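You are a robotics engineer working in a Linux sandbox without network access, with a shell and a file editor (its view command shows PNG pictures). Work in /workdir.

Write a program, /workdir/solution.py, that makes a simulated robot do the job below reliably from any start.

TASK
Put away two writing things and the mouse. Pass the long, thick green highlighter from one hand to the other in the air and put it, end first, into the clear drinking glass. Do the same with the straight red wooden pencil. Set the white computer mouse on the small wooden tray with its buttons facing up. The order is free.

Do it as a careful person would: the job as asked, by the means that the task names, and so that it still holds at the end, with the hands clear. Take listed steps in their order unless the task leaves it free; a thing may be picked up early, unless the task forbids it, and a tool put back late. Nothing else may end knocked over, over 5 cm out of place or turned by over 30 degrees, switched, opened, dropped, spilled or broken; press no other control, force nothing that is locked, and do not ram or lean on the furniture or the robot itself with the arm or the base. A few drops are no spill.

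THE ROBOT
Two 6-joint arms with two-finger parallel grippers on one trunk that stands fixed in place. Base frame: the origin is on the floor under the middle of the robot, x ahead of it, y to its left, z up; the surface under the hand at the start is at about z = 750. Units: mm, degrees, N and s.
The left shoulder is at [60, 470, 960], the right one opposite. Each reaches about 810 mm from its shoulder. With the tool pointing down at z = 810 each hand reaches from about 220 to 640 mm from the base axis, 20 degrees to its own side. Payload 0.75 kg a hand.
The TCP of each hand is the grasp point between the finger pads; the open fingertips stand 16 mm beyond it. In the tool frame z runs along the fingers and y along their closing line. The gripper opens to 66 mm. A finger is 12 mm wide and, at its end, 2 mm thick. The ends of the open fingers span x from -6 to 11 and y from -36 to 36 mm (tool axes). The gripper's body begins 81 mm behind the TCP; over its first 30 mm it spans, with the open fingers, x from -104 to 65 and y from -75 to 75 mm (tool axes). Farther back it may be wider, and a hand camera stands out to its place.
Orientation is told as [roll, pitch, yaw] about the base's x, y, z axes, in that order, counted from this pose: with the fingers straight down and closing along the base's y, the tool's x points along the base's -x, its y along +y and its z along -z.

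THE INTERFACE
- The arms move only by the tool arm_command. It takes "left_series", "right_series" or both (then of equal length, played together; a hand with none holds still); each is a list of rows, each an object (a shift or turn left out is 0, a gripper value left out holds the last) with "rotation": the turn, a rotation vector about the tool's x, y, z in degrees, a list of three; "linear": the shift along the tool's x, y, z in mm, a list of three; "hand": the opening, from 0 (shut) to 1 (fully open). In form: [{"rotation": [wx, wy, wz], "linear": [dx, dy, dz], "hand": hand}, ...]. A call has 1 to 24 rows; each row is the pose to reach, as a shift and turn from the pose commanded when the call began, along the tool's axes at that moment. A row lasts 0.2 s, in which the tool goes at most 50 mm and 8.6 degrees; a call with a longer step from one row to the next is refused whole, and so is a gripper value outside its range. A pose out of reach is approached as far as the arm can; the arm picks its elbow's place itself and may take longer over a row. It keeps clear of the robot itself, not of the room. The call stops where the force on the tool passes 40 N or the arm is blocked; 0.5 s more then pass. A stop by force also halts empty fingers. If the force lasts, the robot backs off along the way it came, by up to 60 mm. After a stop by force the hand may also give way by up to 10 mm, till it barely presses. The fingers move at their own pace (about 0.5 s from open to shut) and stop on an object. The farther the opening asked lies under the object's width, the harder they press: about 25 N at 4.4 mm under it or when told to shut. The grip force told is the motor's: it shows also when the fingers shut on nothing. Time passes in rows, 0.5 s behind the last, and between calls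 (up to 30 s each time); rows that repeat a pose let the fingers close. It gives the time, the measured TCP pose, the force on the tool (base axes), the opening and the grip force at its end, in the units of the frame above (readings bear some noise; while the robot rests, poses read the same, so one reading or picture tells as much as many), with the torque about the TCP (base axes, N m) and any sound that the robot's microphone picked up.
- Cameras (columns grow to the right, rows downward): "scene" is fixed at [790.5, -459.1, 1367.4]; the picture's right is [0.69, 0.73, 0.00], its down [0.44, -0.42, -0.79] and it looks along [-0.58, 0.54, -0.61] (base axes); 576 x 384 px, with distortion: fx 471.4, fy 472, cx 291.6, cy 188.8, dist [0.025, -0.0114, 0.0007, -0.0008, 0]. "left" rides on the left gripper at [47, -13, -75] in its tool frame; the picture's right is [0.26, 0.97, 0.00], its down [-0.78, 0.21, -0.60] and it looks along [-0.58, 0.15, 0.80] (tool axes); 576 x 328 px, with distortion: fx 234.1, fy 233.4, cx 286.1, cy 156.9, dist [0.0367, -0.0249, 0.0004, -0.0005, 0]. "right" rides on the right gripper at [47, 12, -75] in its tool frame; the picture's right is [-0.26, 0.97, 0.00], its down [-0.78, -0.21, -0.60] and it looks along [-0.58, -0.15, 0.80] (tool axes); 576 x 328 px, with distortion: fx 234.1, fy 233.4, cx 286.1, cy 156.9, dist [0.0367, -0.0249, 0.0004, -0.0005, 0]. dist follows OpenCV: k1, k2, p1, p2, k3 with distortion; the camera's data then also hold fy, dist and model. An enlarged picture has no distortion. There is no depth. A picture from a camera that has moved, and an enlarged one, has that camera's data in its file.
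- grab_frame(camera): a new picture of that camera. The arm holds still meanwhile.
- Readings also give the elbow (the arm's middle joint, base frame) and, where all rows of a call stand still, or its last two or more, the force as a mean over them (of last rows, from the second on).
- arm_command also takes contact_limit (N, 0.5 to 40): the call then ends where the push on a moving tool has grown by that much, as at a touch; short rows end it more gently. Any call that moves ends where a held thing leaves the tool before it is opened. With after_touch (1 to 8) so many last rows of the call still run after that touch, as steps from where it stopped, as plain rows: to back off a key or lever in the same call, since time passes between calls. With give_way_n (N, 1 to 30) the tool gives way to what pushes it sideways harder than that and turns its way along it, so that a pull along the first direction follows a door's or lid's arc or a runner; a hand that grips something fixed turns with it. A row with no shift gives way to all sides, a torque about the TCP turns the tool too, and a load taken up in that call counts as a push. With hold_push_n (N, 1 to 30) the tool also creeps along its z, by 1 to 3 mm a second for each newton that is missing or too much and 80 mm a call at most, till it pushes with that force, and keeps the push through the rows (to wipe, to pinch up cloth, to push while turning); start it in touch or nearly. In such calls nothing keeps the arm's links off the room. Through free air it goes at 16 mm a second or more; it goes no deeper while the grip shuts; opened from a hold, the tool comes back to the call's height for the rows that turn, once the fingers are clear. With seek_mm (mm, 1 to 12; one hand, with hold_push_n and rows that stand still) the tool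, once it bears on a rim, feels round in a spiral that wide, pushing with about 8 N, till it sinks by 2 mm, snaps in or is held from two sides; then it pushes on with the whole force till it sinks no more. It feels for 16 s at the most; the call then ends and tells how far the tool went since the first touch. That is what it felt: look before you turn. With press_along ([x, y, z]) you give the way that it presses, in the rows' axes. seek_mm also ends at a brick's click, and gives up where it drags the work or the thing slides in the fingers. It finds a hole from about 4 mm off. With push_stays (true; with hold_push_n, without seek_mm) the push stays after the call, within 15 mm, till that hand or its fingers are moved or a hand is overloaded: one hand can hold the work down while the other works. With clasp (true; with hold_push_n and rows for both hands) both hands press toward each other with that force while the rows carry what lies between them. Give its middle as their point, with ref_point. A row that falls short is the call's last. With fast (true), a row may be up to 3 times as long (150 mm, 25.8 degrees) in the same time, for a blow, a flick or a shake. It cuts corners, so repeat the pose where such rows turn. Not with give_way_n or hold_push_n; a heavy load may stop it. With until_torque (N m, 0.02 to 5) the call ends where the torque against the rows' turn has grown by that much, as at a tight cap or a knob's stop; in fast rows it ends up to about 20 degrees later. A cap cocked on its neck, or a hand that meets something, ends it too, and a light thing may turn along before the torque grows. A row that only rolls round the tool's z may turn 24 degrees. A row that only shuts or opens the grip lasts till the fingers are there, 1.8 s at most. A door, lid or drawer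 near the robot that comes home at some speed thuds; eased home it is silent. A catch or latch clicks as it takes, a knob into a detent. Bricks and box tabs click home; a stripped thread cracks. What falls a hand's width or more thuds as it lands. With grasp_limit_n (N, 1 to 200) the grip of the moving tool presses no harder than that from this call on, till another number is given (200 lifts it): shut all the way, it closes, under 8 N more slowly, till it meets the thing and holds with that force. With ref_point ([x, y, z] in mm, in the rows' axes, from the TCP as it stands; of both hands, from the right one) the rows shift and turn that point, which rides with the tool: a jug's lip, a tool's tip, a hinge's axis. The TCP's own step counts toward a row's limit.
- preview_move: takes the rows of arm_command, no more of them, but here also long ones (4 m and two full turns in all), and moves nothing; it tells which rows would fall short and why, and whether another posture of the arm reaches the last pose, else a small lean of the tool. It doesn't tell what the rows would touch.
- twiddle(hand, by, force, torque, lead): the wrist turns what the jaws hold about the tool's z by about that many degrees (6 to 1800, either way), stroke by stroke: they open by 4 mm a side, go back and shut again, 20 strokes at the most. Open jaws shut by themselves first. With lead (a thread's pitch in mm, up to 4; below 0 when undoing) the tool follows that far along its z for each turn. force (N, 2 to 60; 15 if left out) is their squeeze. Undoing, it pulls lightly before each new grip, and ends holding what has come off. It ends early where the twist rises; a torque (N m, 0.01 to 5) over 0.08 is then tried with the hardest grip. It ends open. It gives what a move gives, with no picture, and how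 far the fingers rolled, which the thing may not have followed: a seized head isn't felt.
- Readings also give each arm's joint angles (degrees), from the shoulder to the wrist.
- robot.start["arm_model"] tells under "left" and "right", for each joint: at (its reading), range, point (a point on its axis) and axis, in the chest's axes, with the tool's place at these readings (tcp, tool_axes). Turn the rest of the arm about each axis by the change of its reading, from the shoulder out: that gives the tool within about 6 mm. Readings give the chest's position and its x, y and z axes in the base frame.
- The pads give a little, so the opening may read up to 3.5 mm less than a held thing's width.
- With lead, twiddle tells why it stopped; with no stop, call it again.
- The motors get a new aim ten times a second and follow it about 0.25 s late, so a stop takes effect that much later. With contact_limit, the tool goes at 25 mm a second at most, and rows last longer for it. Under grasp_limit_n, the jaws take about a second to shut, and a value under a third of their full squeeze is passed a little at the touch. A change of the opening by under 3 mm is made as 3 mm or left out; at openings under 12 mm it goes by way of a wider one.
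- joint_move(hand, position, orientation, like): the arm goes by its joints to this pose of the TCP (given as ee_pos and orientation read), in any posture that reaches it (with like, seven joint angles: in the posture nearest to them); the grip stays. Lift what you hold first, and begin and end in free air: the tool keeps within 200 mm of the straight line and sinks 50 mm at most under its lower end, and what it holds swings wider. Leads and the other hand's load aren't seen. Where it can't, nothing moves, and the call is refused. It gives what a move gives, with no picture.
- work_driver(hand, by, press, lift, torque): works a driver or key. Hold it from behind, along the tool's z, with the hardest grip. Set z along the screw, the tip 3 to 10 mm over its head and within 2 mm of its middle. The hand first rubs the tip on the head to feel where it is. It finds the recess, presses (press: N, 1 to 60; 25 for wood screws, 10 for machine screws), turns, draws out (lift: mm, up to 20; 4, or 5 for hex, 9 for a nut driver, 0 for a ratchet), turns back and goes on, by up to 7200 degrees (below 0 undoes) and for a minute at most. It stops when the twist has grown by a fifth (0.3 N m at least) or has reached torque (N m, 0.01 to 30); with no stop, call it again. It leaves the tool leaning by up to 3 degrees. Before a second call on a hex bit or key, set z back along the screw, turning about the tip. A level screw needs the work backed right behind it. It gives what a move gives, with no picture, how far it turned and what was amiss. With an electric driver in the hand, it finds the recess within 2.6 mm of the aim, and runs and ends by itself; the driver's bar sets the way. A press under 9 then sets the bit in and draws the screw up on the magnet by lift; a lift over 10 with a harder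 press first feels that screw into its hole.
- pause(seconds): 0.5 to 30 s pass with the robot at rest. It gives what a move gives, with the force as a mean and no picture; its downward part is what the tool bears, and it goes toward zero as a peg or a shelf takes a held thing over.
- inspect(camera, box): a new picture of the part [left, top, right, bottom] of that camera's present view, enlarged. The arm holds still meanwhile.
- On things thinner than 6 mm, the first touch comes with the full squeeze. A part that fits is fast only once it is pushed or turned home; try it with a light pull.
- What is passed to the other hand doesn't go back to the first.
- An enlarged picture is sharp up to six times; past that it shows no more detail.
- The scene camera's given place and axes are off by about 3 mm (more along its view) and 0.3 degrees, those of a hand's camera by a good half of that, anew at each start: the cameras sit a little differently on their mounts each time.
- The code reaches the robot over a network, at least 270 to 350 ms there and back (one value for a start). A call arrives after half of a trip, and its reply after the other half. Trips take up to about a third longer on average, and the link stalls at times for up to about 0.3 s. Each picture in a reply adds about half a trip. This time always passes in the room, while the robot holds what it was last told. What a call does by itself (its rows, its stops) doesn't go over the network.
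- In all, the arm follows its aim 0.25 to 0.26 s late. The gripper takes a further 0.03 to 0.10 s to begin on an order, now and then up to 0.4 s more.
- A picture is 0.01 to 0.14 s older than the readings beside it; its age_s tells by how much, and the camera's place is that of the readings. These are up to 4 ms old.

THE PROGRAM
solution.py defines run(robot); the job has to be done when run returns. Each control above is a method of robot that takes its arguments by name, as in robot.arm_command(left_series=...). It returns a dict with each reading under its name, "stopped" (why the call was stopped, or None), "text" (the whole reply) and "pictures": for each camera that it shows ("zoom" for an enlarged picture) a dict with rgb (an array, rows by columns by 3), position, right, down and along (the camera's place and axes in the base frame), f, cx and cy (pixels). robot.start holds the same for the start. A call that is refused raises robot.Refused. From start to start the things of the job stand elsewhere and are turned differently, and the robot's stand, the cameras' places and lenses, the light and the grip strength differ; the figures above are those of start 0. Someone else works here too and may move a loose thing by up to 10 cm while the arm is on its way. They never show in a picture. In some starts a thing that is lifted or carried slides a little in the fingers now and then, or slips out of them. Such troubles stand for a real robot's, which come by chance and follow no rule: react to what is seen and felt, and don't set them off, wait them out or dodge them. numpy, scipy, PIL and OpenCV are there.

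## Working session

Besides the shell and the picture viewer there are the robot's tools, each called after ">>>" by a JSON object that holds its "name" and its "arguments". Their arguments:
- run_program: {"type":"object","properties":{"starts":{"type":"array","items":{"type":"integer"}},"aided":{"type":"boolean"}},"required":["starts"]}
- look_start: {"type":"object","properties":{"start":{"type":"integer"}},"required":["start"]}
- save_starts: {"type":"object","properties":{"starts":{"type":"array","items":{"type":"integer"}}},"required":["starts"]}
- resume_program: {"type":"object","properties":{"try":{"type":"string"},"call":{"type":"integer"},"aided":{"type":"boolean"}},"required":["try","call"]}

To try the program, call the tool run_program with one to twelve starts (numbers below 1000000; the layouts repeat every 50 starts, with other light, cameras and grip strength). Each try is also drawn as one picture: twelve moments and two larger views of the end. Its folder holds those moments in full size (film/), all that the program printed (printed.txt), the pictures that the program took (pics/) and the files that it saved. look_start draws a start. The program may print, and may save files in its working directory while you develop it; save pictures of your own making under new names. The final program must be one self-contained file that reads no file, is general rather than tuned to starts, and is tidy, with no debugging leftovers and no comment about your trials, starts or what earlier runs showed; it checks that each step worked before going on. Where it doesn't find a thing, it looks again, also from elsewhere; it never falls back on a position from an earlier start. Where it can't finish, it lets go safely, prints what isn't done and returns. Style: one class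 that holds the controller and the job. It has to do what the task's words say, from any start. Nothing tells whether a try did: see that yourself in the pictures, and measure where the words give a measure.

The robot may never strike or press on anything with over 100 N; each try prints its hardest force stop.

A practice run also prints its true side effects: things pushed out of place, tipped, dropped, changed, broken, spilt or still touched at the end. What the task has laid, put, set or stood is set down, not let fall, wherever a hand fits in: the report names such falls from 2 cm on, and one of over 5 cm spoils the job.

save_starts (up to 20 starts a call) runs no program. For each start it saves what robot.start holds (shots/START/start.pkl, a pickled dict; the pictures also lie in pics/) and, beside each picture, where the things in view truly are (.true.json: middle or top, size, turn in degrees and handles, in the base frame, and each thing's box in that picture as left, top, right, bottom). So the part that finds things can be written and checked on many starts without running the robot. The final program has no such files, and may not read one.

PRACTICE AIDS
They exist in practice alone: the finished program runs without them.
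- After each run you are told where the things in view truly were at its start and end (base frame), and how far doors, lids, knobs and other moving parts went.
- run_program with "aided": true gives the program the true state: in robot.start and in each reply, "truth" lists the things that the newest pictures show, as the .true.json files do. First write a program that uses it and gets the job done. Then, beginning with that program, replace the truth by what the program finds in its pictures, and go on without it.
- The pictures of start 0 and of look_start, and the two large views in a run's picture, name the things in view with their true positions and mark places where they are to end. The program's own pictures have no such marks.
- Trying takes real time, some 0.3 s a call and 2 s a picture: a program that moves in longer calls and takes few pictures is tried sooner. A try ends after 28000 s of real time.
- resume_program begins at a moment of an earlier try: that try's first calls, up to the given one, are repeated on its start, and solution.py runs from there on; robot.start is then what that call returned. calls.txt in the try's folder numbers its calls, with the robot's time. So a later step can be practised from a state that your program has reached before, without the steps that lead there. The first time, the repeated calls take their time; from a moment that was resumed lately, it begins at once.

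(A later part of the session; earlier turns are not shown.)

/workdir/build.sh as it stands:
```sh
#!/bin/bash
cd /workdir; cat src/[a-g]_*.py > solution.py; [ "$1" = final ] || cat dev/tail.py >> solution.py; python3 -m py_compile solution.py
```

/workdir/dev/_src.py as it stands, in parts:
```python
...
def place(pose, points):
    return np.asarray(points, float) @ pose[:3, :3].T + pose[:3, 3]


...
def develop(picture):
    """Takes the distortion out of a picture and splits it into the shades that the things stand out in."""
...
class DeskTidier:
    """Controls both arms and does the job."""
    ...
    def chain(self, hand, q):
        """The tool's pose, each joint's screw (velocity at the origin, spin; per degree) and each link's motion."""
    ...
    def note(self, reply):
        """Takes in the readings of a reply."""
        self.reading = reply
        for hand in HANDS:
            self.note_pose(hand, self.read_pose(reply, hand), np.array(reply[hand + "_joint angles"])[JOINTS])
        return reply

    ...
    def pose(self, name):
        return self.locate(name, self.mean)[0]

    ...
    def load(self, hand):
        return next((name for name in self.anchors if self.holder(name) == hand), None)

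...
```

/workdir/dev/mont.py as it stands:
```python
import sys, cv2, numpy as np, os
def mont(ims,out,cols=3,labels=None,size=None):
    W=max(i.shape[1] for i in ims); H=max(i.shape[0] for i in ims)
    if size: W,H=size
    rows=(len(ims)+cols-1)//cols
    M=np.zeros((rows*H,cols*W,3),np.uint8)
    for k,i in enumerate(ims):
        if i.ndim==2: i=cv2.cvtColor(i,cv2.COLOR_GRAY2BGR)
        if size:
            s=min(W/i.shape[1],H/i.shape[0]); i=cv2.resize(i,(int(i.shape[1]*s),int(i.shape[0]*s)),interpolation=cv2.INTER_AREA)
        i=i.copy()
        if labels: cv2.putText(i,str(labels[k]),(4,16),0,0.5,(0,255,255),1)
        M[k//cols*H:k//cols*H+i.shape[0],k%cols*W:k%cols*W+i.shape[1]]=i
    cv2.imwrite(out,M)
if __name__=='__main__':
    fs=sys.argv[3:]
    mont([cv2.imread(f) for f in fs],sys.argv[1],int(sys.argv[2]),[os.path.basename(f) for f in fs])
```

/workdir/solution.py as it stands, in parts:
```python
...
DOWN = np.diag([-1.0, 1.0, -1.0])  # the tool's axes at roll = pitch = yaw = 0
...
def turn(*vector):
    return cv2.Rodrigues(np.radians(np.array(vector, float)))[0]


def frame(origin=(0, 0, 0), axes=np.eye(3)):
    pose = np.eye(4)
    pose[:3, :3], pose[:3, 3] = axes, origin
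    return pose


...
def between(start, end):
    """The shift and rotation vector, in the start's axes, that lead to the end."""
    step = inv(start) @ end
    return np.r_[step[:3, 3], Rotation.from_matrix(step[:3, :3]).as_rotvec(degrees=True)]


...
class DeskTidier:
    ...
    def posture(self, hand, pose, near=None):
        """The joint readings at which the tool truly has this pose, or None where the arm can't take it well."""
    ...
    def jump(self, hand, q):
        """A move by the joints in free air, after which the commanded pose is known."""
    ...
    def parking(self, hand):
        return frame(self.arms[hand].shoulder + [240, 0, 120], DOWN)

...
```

```bash
cd /workdir && cat > dev/b1.py <<'E'
from off import *
L=pickle.load(open('/workdir/runs/011_start1/log.pkl','rb')); c=DeskTidier(Record(start=L[0][2]))
for i,(k,kw,r) in enumerate(L):
    key=[a for a in r if 'out of reach' in a]
    if key:
        c.note(r); h=key[0].split()[0]; q=c.arms[h].q; T,_,M=c.chain(h,q); a=c.arms[h]
        print(i,h,T[:3,3].round(),'z',T[:3,2],'x',T[:3,0],'wrist',place(M[3],a.points[4]).round(),'box',place(T,(-104,0,-120)).round(),'cam',place(T,(60,0,-85)).round(),'elb',place(M[1],a.points[2]).round(),r[key[0]][:90])
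print(c.arms['right'].points, c.arms['right'].home)
E
python3 dev/b1.py
```

```text
195 right [297.  -7. 850.] z [ 0.75 -0.04 -0.66] x [ 0.66 -0.09  0.75] wrist [147.   1. 983.] box [139.   8. 852.] cam [272.  -9. 952.] elb [ 103. -239. 1156.] row 2 (row 2: the arm would meet the robot's body; short by 6.0 mm and 0.0 degrees)
196 right [297. -14. 851.] z [ 0.77 -0.06 -0.64] x [ 0.63 -0.12  0.77] wrist [144.  -1. 978.] box [139.   6. 848.] cam [269. -16. 951.] elb [ 101. -239. 1156.] row 12 (row 12: the arm would meet the robot's body; short by 7.0 mm and 0.0 degrees)
305 right [ 159. -513. 1234.] z [ 0.16  0.05 -0.99] x [-0.96  0.23 -0.14] wrist [ 128. -523. 1431.] box [ 241. -543. 1367.] cam [  88. -503. 1309.] elb [ -49. -385. 1233.] row 5 (row 5: joint 5 at its end (1 is at the shoulder); short by 10.0 mm and 1.0 degrees)
306 right [ 159. -514. 1234.] z [ 0.16  0.05 -0.99] x [-0.96  0.23 -0.15] wrist [ 126. -525. 1431.] box [ 239. -545. 1368.] cam [  87. -504. 1309.] elb [ -47. -382. 1233.] row 1 (row 1: joint 5 at its end (1 is at the shoulder); short by 34.0 mm and 3.0 degrees)
311 right [ 159. -514. 1235.] z [ 0.16  0.05 -0.98] x [-0.96  0.23 -0.15] wrist [ 126. -525. 1431.] box [ 239. -545. 1368.] cam [  87. -504. 1309.] elb [ -47. -381. 1232.] row 1 (row 1: joint 5 at its end (1 is at the shoulder); short by 41.0 mm and 3.0 degrees)
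327 right [ 158. -514. 1235.] z [ 0.17  0.05 -0.98] x [-0.96  0.23 -0.15] wrist [ 124. -524. 1432.] box [ 238. -544. 1369.] cam [  86. -504. 1310.] elb [ -47. -380. 1232.] row 1 (row 1: joint 5 at its end (1 is at the shoulder); short by 41.0 mm and 3.0 degrees)
333 right [ 157. -514. 1236.] z [ 0.17  0.05 -0.98] x [-0.96  0.24 -0.15] wrist [ 123. -524. 1432.] box [ 237. -544. 1370.] cam [  85. -504. 1310.] elb [ -47. -380. 1232.] row 1 (row 1: joint 5 at its end (1 is at the shoulder); short by 42.0 mm and 3.0 degrees)
370 right [ 204. -638. 1441.] z [ 0.69 -0.42 -0.59] x [-0.63 -0.75 -0.2 ] wrist [  67. -554. 1559.] box [ 188. -510. 1533.] cam [ 108. -647. 1479.] elb [  63. -500. 1264.] row 4 (row 4: the arm is stretched; short by 37.0 mm and 6.0 degrees)
376 right [ 189. -637. 1460.] z [ 0.73 -0.46 -0.51] x [-0.6  -0.78 -0.17] wrist [  43. -545. 1561.] box [ 164. -501. 1538.] cam [  90. -644. 1492.] elb [  53. -499. 1264.] row 2 (row 2: the arm is stretched; short by 27.0 mm and 4.0 degrees)
383 right [ 271. -982. 1170.] z [-0.55 -0.59 -0.59] x [ 0.33  0.5  -0.8 ] wrist [ 381. -864. 1289.] box [ 303. -963. 1325.] cam [ 338. -902. 1173.] elb [ 217. -662. 1139.] row 3 (row 3: the arm is stretched; short by 17.0 mm and 1.0 degrees)
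386 right [ 450. -921. 1099.] z [-0.22 -0.68 -0.7 ] x [-0.68  0.62 -0.39] wrist [ 495. -785. 1239.] box [ 548. -904. 1223.] cam [ 429. -826. 1135.] elb [ 275. -626. 1111.] row 5 (row 5: the arm is stretched; short by 9.0 mm and 1.0 degrees)
391 right [ 449. -922. 1098.] z [-0.23 -0.68 -0.69] x [-0.68  0.63 -0.39] wrist [ 496. -786. 1237.] box [ 547. -906. 1222.] cam [ 429. -827. 1134.] elb [ 277. -628. 1106.] row 1 (row 1: the arm is stretched; short by 39.0 mm and 6.0 degrees)
[[  59.9 -470.   912. ]
 [  59.9 -470.   960. ]
 [ 151.8 -351.8 1226.7]
 [ 274.6 -193.9 1227.1]
 [ 336.  -115.  1227.2]
 [ 335.  -115.9 1122.5]] [[  -1.     -0.     -0.01  334.3 ]
 [  -0.      1.     -0.01 -116.7 ]
 [   0.01   -0.01   -1.   1027.5 ]
 [   0.      0.      0.      1.  ]]
```

```bash
cd /workdir && ls runs/011_start1/film; python3 dev/mont.py /tmp/m.png 2 runs/011_start1/film/$(ls runs/011_start1/film | sed -n 9p) shots/7/pics/000_scene.png shots/22/pics/000_scene.png shots/2/pics/000_scene.png
```

```text
00_0s.png
01_41s.png
02_73s.png
03_108s.png
04_161s.png
05_231s.png
06_273s.png
07_366s.png
08_505s.png
09_665s.png
10_740s.png
11_841s.png
```

View /tmp/m.png

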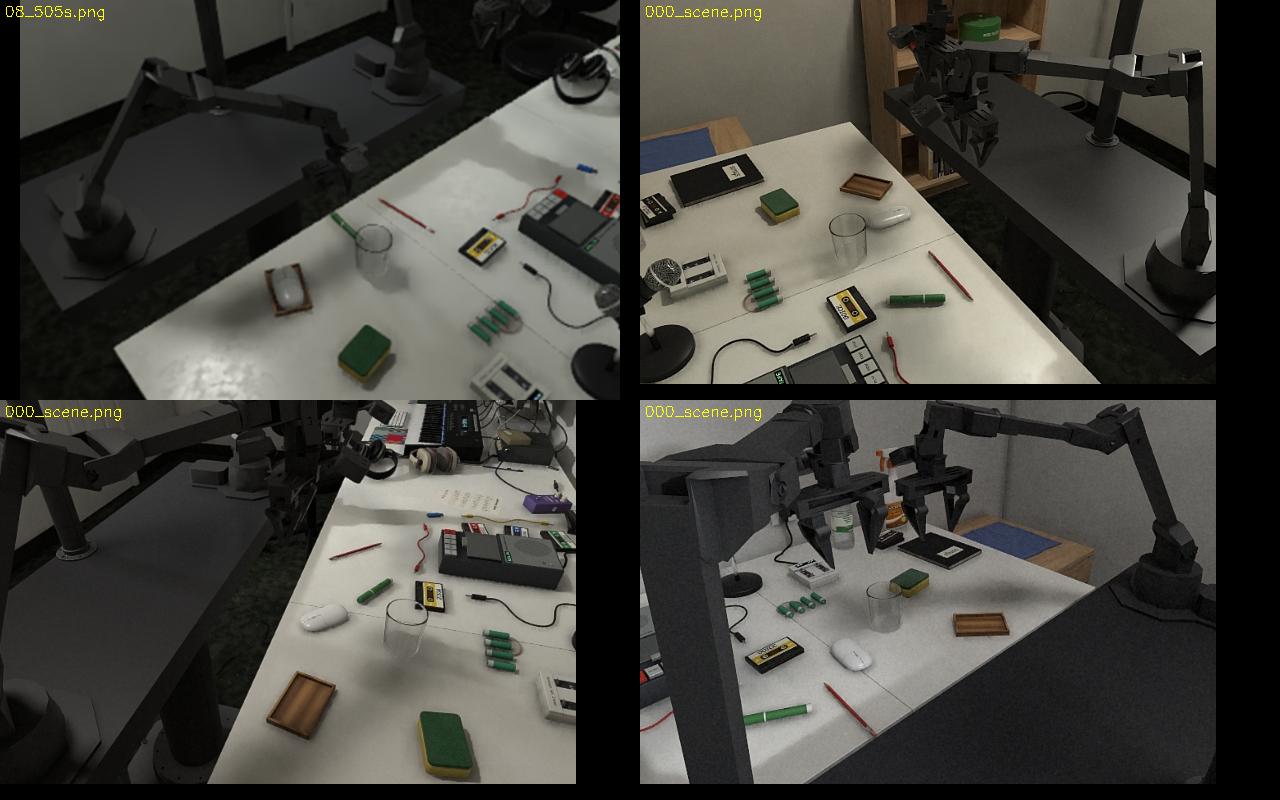

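```bash
cd /workdir && cat > dev/b2.py <<'E'
from off import *
for S,pts in ((7,[(245,92),(560,355),(463,140)]),(22,[(290,75),(45,383),(75,152)])):
    p=pickle.load(open(f'/workdir/shots/{S}/start.pkl','rb'))['pictures']['scene']; v=develop(p)
    for u in pts:
        d=v.pose[:3,:3]@np.r_[(np.array(u)-v.centre)/v.focal,1]; print(S,u,v.pose[:3,3]+d*(833-v.pose[2,3])/d[2])
E
python3 dev/b2.py; grep -v "held\|adopt.*False" runs/011_start6/dbg.txt | awk -F'[[ ]' '$2>=82 && $2<97' | cut -c1-180; echo;  awk -F'[[ ]' '$2>=158 && $2<182' runs/011_start5/dbg.txt | cut -c1-170; echo;  awk -F'[[ ]' '$2>=226' runs/011_start6/dbg.txt | cut -c1-170; tail -12 runs/011_start2/dbg.txt | cut -c1-170
```

```text
7 (245, 92) [ 170.77 -597.03  833.  ]
7 (560, 355) [166.38 606.2  833.  ]
7 (463, 140) [-221.79   -2.97  833.  ]
22 (290, 75) [150.97 594.23 833.  ]
22 (45, 383) [ 123.99 -499.36  833.  ]
22 (75, 152) [-215.43   -2.56  833.  ]
[82 150s] grip left 66.0 -> 66.1 0.2
[84 156s] travel left [496.9 156.8 810.9] miss [-0.2 -2.6 -0. ] [ 0.  -0.2  0.1] q [ 35  47  65   2  68 -44] w 66.1 F [-17.2, 12.1, 1.6] cpu 0.1
[85 156s]   see left sur 2 high 0.00 REJ mous 0.91[ 0.1 -1.  -0.5] tray 1.00[ 0.1 -1.1 -0.4]
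[87 158s]   see left sur 0 high 0.00 REJ mous 0.95[-0.1 -0.  -0. ] tray 1.00[-0.2 -0.1  0.1]
[88 160s]   !! verify [] the highlighter is not where it was expected
[88 160s]   !! pick ['highlighter', 'left'] the highlighter is not where it was expected
[89 162s] slide left [497.6 154.5 866. ] miss [ 0.1 -2.6  2.7] [-0.  -0.1  0.4] q [ 35  43  61   2  76 -44] w 66.1 F [0.2, 0.0, -8.2] cpu 0.0
[91 169s] travel left [ 300.1  470.1 1079.9] miss [ 1.4 -1.8  3. ] [ 0.1 -0.1 -0.1] q [  0 -22 108   2  94   2] w 66.1 F [0.7, -0.4, -8.3] cpu 0.0
[91 169s] DONE recover [] cpu 0
[92 169s]   see scene sur 1 glas 0.84[ 0.4 -0.  -0. ] high 0.00 REJ mous 0.91[-0. -0. -0.] tray 0.86[ 0.  -0.1  0. ]
[92 169s] DONE find ['glass'] cpu 0
[93 169s]   see scene sur 2 glas 1.00[-0.2  0.2 -0. ] high 0.00 REJ penc 1.00[-0. -0.  0.] tray 0.99[-0.  0.  0.]
[95 169s]   adopt highlighter scene True [524.  212.  758.5] sup 0.99 (array([522.7, 217.7, 758.5]), [0.21, -0.98, 0.0])
[95 169s] DONE find ['highlighter'] cpu 1
[95 169s] DONE plan_grasp ['highlighter'] cpu 0
[96 174s] grip left 66.0 -> 66.1 0.0

[158 264s] travel left [ 299.9  470.  1079.9] miss [ 1.1 -1.9  1.9] [ 0.2 -0.3  0.3] q [  2 -22 108  -2  92   0] w 44.6 F [3.1, -1.4, -5.4] cpu 0.1
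[160 273s] travel right [ 299.9 -470.  1079.9] miss [-1.6 -0.7  1.8] [0.1 0.1 0.2] q [ -1 -22 108   0  96   2] w 30.6 F [2.0, 1.4, -8.2] cpu 0.1
[162 273s]   adopt pencil scene True [304. 250. 754.] sup 1.00 (array([308.5, 243.7, 754. ]), [-0.45, 0.89, 0.0])
[162 273s] DONE find ['pencil'] cpu 2
[162 273s] DONE plan_grasp ['pencil'] cpu 0
[163 276s] grip left 66.0 -> 65.6 0.1
[164 280s] travel left [298.6 263.3 811. ] miss [ 3.1 -4.9  1.7] [-0.1 -0.6 -0. ] q [ 42  13 126  -2  38 -23] w 65.6 F [-7.7, 6.0, 3.6] cpu 0.0
[165 280s]   see left sur 1 penc 0.89[-0.7 -1.3 -0.1]
[166 282s] grip left 22 -> 21.5 0.1
[167 284s] slide left [297.8 262.4 788. ] miss [ 1.  -0.1  0.7] [-0.1 -0.2  0.3] q [ 42  17 128  -2  34 -23] w 21.5 F [3.5, -1.8, 6.8] cpu 0.0
[168 284s]   see left sur 0 penc 0.86[-0.2 -0.   0. ]
[170 288s] slide left [297.9 262.1 771. ] miss [ 0.7 -0.4  0.2] [ 0.1 -0.1  0.1] q [ 42  20 128  -2  31 -23] w 21.5 F [-9.7, 7.9, 3.2] cpu 0.0
[171 288s]   see left sur 0 penc 0.82[-0.7  0.  -0. ]
[172 289s] slide left [298.2 261.5 764.5] miss [ 2.7 -0.4  3.5] [-0.3 -0.4 -0. ] q [ 42  20 128  -2  30 -22] w 21.4 F [-11.6, 11.8, 13.3] cpu 0.0
[173 291s] grip left 0 -> 6.1 32.7
[173 291s]   attach pencil left [-18.1   0.   14.1] [1.0, -0.0, -0.01]
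[175 293s]   see left sur 0 penc 1.00[ 0.2 -0.2  1. ]
[175 293s]      held penc [-17.9  -0.2  15.1] ang -1.4 ('map-truth', array([-3.4,  3.4, -1.1]))
[175 293s] DONE pick ['pencil', 'left'] cpu 0
[175 293s] DONE plan_meeting ['pencil'] cpu 1
[176 296s] grip right 66.0 -> 65.6 0.1
[177 300s] travel left [319.7  65.3 885.5] miss [-0.7 -2.2 -1.1] [ 0.2 -0.4 -0.2] q [ 75  25 103 -60  50  19] w 6.1 F [-3.0, 14.6, 3.4] cpu 0.1
[178 300s]   see left sur 0 penc 1.00[ 0.2 -0.   0.8]
[178 300s]      held penc [-17.8  -0.2  15.9] ang -2.5 ('map-truth', array([ 1. ,  3.1, -2.6]))
[179 300s]   see scene sur 1 penc 0.96[-2.8 -0.2  2.6]
[179 300s]      held penc [-18.   -0.4  12.4] ang -0.3 ('map-truth', array([-1.8,  2.9, -0. ]))
[181 310s] travel right [354.  -60.9 907.6] miss [ 2.2  1.6 -0.8] [-0.6  0.1 -0.2] q [ 34  36  87  63  75 119] w 65.6 F [-12.4, -9.4, 3.2] cpu 0.1

[226 398s]   see left sur 1 glas 0.96[-0.1 -0.   0.1] high 0.96[-0.  -0.   0.1] penc 0.43 REJ tray 1.00[-0.   0.   0.1]
[227 398s]   see scene sur 1 glas 0.71[ 0.4  0.2 -0. ] high 0.98[0.1 0.1 0.1] mous 0.70[0. 0. 0.] penc 0.81[ 0.2 -0.4  0.6] tray 0.77[ 0. -0.  0.]
[227 398s]      held penc [42.9 -0.1 49.7] ang -134.7 ('map-truth', array([-0.9, -1.2,  0.6]))
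[228 401s] slide right [497.1 -27.6 908.6] miss [ 2.   0.7 -1.1] [ 0.1 -0.1 -0.2] q [  35   48   51   39   66 -107] w 5.6 F [-12.2, -8.2, 1.7] cpu 0.0
[229 403s] grip right 24 -> 23.5 0.1
[230 406s] slide right [505.1 -60.5 950.8] miss [-0.2 -3.5 -0.6] [-0.1  0.5 -0.2] q [  31   42   54   38   71 -108] w 23.5 F [24.5, 16.7, 0.1] cpu 0.0
[231 406s]   see left sur 1 glas 0.97[ 0.  -0.3  0.1] high 1.00[ 0.1  0.1 -0. ] tray 1.00[ 0.2  0.2 -0. ]
[231 406s]   adopt pencil left False [556.   -5.1 835.2] sup 0.00 
[232 411s] travel left [ 300.1  470.1 1079.9] miss [ 0.5 -1.2  3. ] [ 0.2 -0.7  0. ] q [ -1 -23 109   2  93   2] w 45.4 F [-8.6, -1.1, -8.4] cpu 0.0
[234 420s] travel right [ 300.1 -469.9 1079.9] miss [-1.9 -1.2 -2.1] [ 0.2  0.4 -0.1] q [  0 -23 109   1  94  -5] w 23.5 F [9.5, 1.2, 3.0] cpu 0.1
[235 420s]   see scene sur 1 glas 0.70[ 0.4  0.6 -0. ] high 0.96[0.1 0.  0. ] mous 0.85[-0.  0.  0.] tray 0.79[ 0. -0.  0.]
[235 420s]   adopt pencil scene True [556.4  -4.6 835.2] sup 0.00 (array([502.5, -14.7, 841.8]), [0.61, -0.01, -0.79])
[235 420s] DONE check_home ['pencil', 'left'] cpu 3
[235 420s] DONE insert ['pencil'] cpu 5
[282 477s]      held penc [47.  -0.9 52.5] ang -135.7 ('map-truth', array([ 2.1, -3.3, -1.6]))
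[283 480s] slide right [472.2 -58.  919.3] miss [-1.5 -0.7 -3.4] [-0.6  0.1  0. ] q [ 36  32  82  44  44 -88] w 6.1 F [2.6, 1.8, 4.2] cpu 0.0
[284 481s] grip right 24 -> 23.9 0.2
[285 484s] slide right [465.7 -95.4 955.6] miss [-0.7 -1.   0. ] [-0.4  0.3 -0. ] q [ 32  24  86  42  48 -88] w 23.9 F [14.2, 8.8, -4.0] cpu 0.0
[286 484s]   see left sur 0 glas 0.70[ 0.2  0.2 -0. ] high 0.97[-0.1  0.1  0.3]
[286 484s]   adopt pencil left False [524.5 -46.6 835.3] sup 0.00 
[287 490s] travel left [ 300.2  470.  1080.1] miss [ 0.5 -0.4  1.1] [ 0.2 -0.4  0.1] q [  1 -22 108  -3  94   2] w 45.2 F [-10.5, -1.9, -10.4] cpu 0.0
[289 497s] travel right [ 300.  -470.  1080.1] miss [ 0.9 -1.   1.8] [ 0.1 -0.3  0.2] q [  0 -22 108   1  94  -4] w 23.9 F [2.9, 0.1, -7.1] cpu 0.1
[290 497s]   see scene sur 1 glas 0.83[-0.1 -0.6 -0. ] high 0.79[-0.1  0.1  0. ] mous 1.00[-0. -0. -0.] tray 1.00[ 0. -0. -0.]
[290 497s]   adopt pencil scene True [524.4 -47.2 835.3] sup 0.00 (array([485.8, -31.1, 838.5]), [-0.33, 0.51, 0.79])
[290 497s] DONE check_home ['pencil', 'left'] cpu 3
[290 497s] DONE insert ['pencil'] cpu 5
```

```bash
cd /workdir && python3 dev/mont.py /tmp/m.png 2 runs/011_start6/fit_226.jpg runs/011_start6/fit_231.jpg runs/011_start2/fit_286.jpg runs/011_start1/fit_190.jpg runs/011_start1/fit_163.jpg runs/011_start1/fit_166.jpg
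```

```text
(no output)
```

View /tmp/m.png

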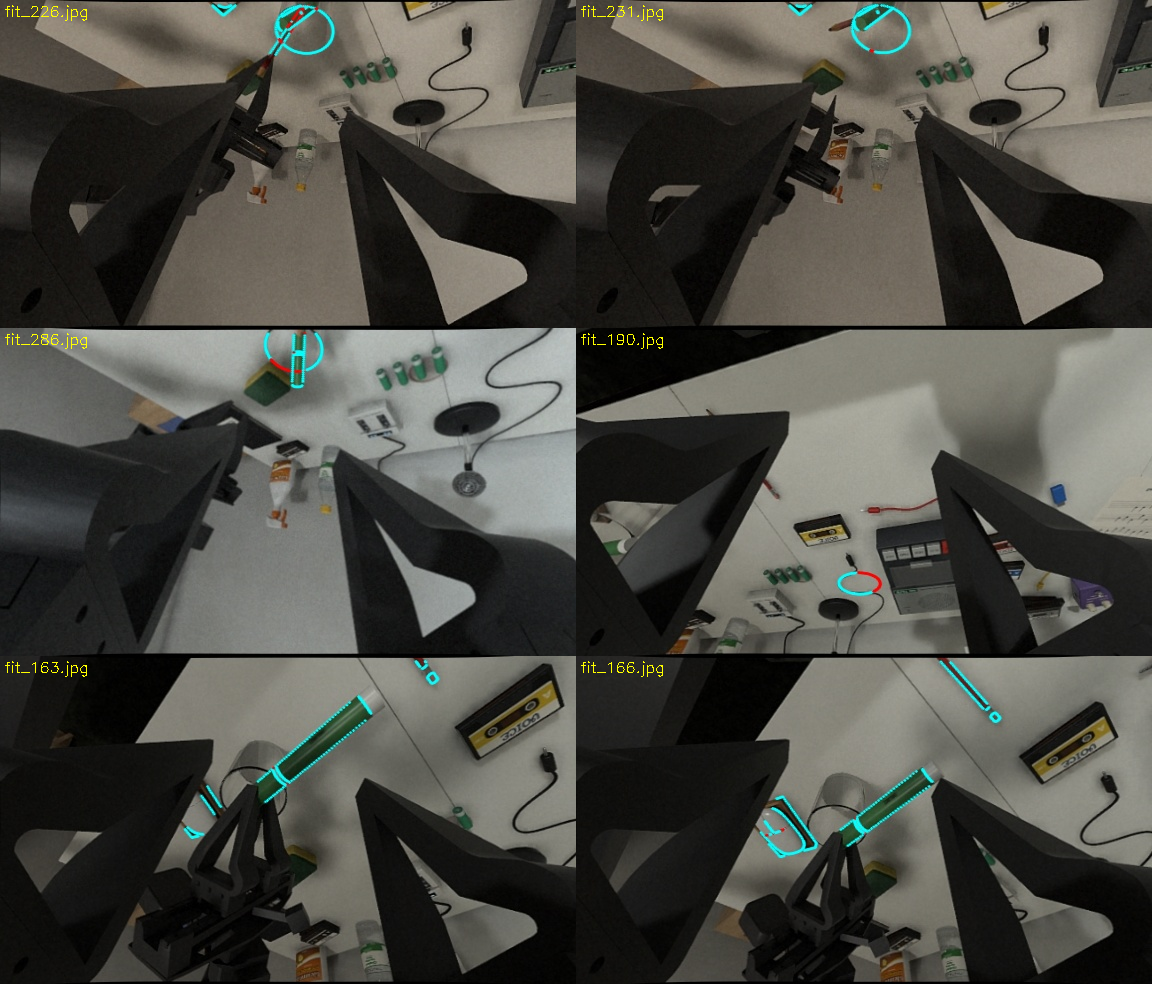

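```bash
cd /workdir && cat src/[a-g]_*.py > solution.py && cat >> solution.py <<'E'


def run(robot):
    import pickle
    c = DeskTidier(robot); out = []
    c.jump("right", c.posture("right", c.parking("right")))
    for yaw, pitch, roll in ((0,0,0),(45,0,0),(90,0,0),(135,0,0),(-135,0,0),(-90,0,0),(-45,0,0),(160,0,0),(0,-25,0),(160,25,0),(-90,0,20),(90,0,-20)):
        R = turn(0,0,yaw) @ turn(roll,0,0) @ turn(0,pitch,0) @ DOWN
        q = c.posture("left", frame((400,100,950), R))
        if q is None: continue
        c.jump("left", q); base = c.arms["left"].command
        for z in (765, 800):
            poses = [frame((400,100,z),R)] + [frame((x,100,z),R) for x in np.arange(345,160,-8)[:23]]
            rows = [dict(zip(("linear","rotation"), np.split(between(base,p),2))) for p in poses]
            r = robot.preview_move(left_series=[{k:v.tolist() for k,v in row.items()} for row in rows])
            out.append((yaw,pitch,roll,z,poses,r["text"]))
    pickle.dump(out, open("probe.pkl","wb"))
E
```

```text
(no output)
```

>>> {"name": "run_program", "arguments": {"starts": [6], "aided": true}}

```text
start 6: the program ran to its end; ended at 37 s after 34 calls; force stops 0; side effects: none; picture: runs/012_start6/film.png
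truly, at the start (base frame, mm): highlighter middle [500.0, 137.0, 758.0], turned -81.0 degrees; drinking glass middle [531.0, -4.0, 796.0], turned 138.0 degrees; pencil middle [377.0, 206.0, 754.0], turned -156.0 degrees; computer mouse middle [367.0, -9.0, 761.0], turned 89.0 degrees; wooden tray middle [432.0, -125.0, 756.0], turned -176.0 degrees; main mouse button middle [334.0, -22.0, 761.0], slid to -0.0 (shut 0.0, open 1.0); menu mouse button middle [334.0, 5.0, 761.0], slid to -0.0 (shut 0.0, open 1.0)
truly, at the end (base frame, mm): highlighter middle [500.0, 137.0, 758.0], turned -81.0 degrees; drinking glass middle [531.0, -4.0, 796.0], turned 138.0 degrees; pencil middle [377.0, 206.0, 754.0], turned -156.0 degrees; computer mouse middle [367.0, -9.0, 761.0], turned 89.0 degrees; wooden tray middle [432.0, -125.0, 756.0], turned -176.0 degrees; menu mouse button middle [334.0, 5.0, 761.0], slid to -0.0 (shut 0.0, open 1.0); main mouse button middle [334.0, -22.0, 761.0], slid to -0.0 (shut 0.0, open 1.0); cassette middle [615.0, 150.0, 756.0], turned -87.0 degrees; patch lead plug middle [581.0, 257.0, 755.0], turned -11.0 degrees; recorder stop key middle [655.0, 276.0, 806.0], slid to -0.0 (shut 0.0, open 3.0); recorder forward key middle [655.0, 303.0, 806.0], slid to -0.0 (shut 0.0, open 3.0); recorder rewind key middle [655.0, 330.0, 806.0], slid to -0.0 (shut 0.0, open 3.0); microphone plug middle [726.0, 175.0, 756.0], turned -90.0 degrees; recorder play key middle [655.0, 357.0, 806.0], slid to -0.0 (shut 0.0, open 3.0); patch lead middle [593.0, 379.0, 753.0]; rechargeable battery middle [750.0, 50.0, 757.0], turned -90.0 degrees
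truly, parts that move: main mouse button slides from 0 (shut) to 1 (open) mm: -0 at the start, -0 to -0 on the way, -0 at the end; menu mouse button slides from 0 (shut) to 1 (open) mm: -0 at the start, -0 to -0 on the way, -0 at the end; recorder stop key slides from 0 (shut) to 3 (open) mm: -0 at the start, -0 to -0 on the way, -0 at the end; recorder forward key slides from 0 (shut) to 3 (open) mm: -0 at the start, -0 to -0 on the way, -0 at the end; recorder rewind key slides from 0 (shut) to 3 (open) mm: -0 at the start, -0 to -0 on the way, -0 at the end; recorder play key slides from 0 (shut) to 3 (open) mm: -0 at the start, -0 to -0 on the way, -0 at the end
```

```bash
cd /workdir && ./build.sh && python3 -c "
import pickle
for o in pickle.load(open('runs/012_start6/probe.pkl','rb')): print(o[:4],o[5][:260].replace('\n','|'))
"
```

```text
(0, 0, 0, 765) left hand would fall short: row 17, 18, 19, 20, 21, 22, 23, 24 (row 17: the arm would meet the robot's body; short by 9.0 mm and 0.0 degrees; no clear posture reaches the last pose from here)
(0, 0, 0, 800) left hand would fall short: row 21, 22, 23, 24 (row 21: the arm would meet the robot's body; short by 4.0 mm and 0.0 degrees; no clear posture reaches the last pose from here)
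(45, 0, 0, 765) left hand would fall short: row 16, 17, 18, 19, 20, 21, 22, 23, 24 (row 16: the arm would meet the robot's body; short by 7.0 mm and 0.0 degrees; no clear posture reaches the last pose from here)
(45, 0, 0, 800) left hand would fall short: row 17, 18, 19, 20, 21, 22, 23, 24 (row 17: the arm would meet the robot's body; short by 6.0 mm and 0.0 degrees; no clear posture reaches the last pose from here)
(90, 0, 0, 765) left hand would fall short: row 16, 17, 18, 19, 20, 21, 22, 23, 24 (row 16: the arm would meet the robot's body; short by 6.0 mm and 0.0 degrees; no clear posture reaches the last pose from here)
(90, 0, 0, 800) left hand would fall short: row 17, 18, 19, 20, 21, 22, 23, 24 (row 17: the arm would meet the robot's body; short by 11.0 mm and 0.0 degrees; no clear posture reaches the last pose from here)
(-135, 0, 0, 765) left hand would fall short: row 16, 17, 18, 19, 20, 21, 22, 23, 24 (row 16: the arm would meet the robot's body; short by 7.0 mm and 0.0 degrees; no clear posture reaches the last pose from here)
(-135, 0, 0, 800) left hand would fall short: row 17, 18, 19, 20, 21, 22, 23, 24 (row 17: the arm would meet the robot's body; short by 9.0 mm and 0.0 degrees; no clear posture reaches the last pose from here)
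(-90, 0, 0, 765) left hand would fall short: row 16, 17, 18, 19, 20, 21, 22, 23, 24 (row 16: the arm would meet the robot's body; short by 6.0 mm and 0.0 degrees; no clear posture reaches the last pose from here)
(-90, 0, 0, 800) left hand would fall short: row 17, 18, 19, 20, 21, 22, 23, 24 (row 17: the arm would meet the robot's body; short by 11.0 mm and 0.0 degrees; no clear posture reaches the last pose from here)
(-45, 0, 0, 765) left hand would fall short: row 16, 17, 18, 19, 20, 21, 22, 23, 24 (row 16: the arm would meet the robot's body; short by 7.0 mm and 0.0 degrees; no clear posture reaches the last pose from here)
(-45, 0, 0, 800) left hand would fall short: row 17, 18, 19, 20, 21, 22, 23, 24 (row 17: the arm would meet the robot's body; short by 6.0 mm and 0.0 degrees; no clear posture reaches the last pose from here)
(160, 0, 0, 765) left hand would fall short: row 18, 19, 20, 21, 22, 23, 24 (row 18: the arm would meet the robot's body; short by 7.0 mm and 0.0 degrees; no clear posture reaches the last pose from here)
(160, 0, 0, 800) left hand would fall short: row 19, 20, 21, 22, 23, 24 (row 19: the arm would meet the robot's body; short by 7.0 mm and 0.0 degrees; no clear posture reaches the last pose from here)
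(0, -25, 0, 765) left hand would fall short: row 12, 13, 14, 15, 16, 17, 18, 19, 20, 21, 22, 23, 24 (row 12: the arm would meet the robot's body; short by 6.0 mm and 0.0 degrees; no clear posture reaches the last pose from here)
(0, -25, 0, 800) left hand would fall short: row 18, 19, 20, 21, 22, 23, 24 (row 18: the arm would meet the robot's body; short by 8.0 mm and 0.0 degrees; no clear posture reaches the last pose from here)
(160, 25, 0, 765) left hand would fall short: row 5, 6, 7, 8, 9, 10, 11, 12, 13, 14, 15, 16, 17, 18, 19, 20, 21, 22, 23, 24 (row 5: the arm would meet the robot's body; short by 7.0 mm and 0.0 degrees; no clear posture reaches the last pose from here)
(160, 25, 0, 800) left hand would fall short: row 16, 17, 18, 19, 20, 21, 22, 23, 24 (row 16: the arm would meet the robot's body; short by 8.0 mm and 0.0 degrees; no clear posture reaches the last pose from here)
(-90, 0, 20, 765) left hand would fall short: row 11, 12, 13, 14, 15, 16, 17, 18, 19, 20, 21, 22, 23, 24 (row 11: the arm would meet the robot's body; short by 10.0 mm and 0.0 degrees; no clear posture reaches the last pose from here)
(-90, 0, 20, 800) left hand would fall short: row 14, 15, 16, 17, 18, 19, 20, 21, 22, 23, 24 (row 14: the arm would meet the robot's body; short by 4.0 mm and 0.0 degrees; no clear posture reaches the last pose from here)
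(90, 0, -20, 765) left hand would fall short: row 7, 8, 9, 10, 11, 12, 13, 14, 15, 16, 17, 18, 19, 20, 21, 22, 23, 24 (row 7: joint 6 at its end (1 is at the shoulder); short by 10.0 mm and 1.0 degrees; no clear posture reaches the last pose from here)
(90, 0, -20, 800) left hand would fall short: row 10, 11, 12, 13, 14, 15, 16, 17, 18, 19, 20, 21, 22, 23, 24 (row 10: joint 6 at its end (1 is at the shoulder); short by 11.0 mm and 1.0 degrees; no clear posture reaches the last pose from here)
```

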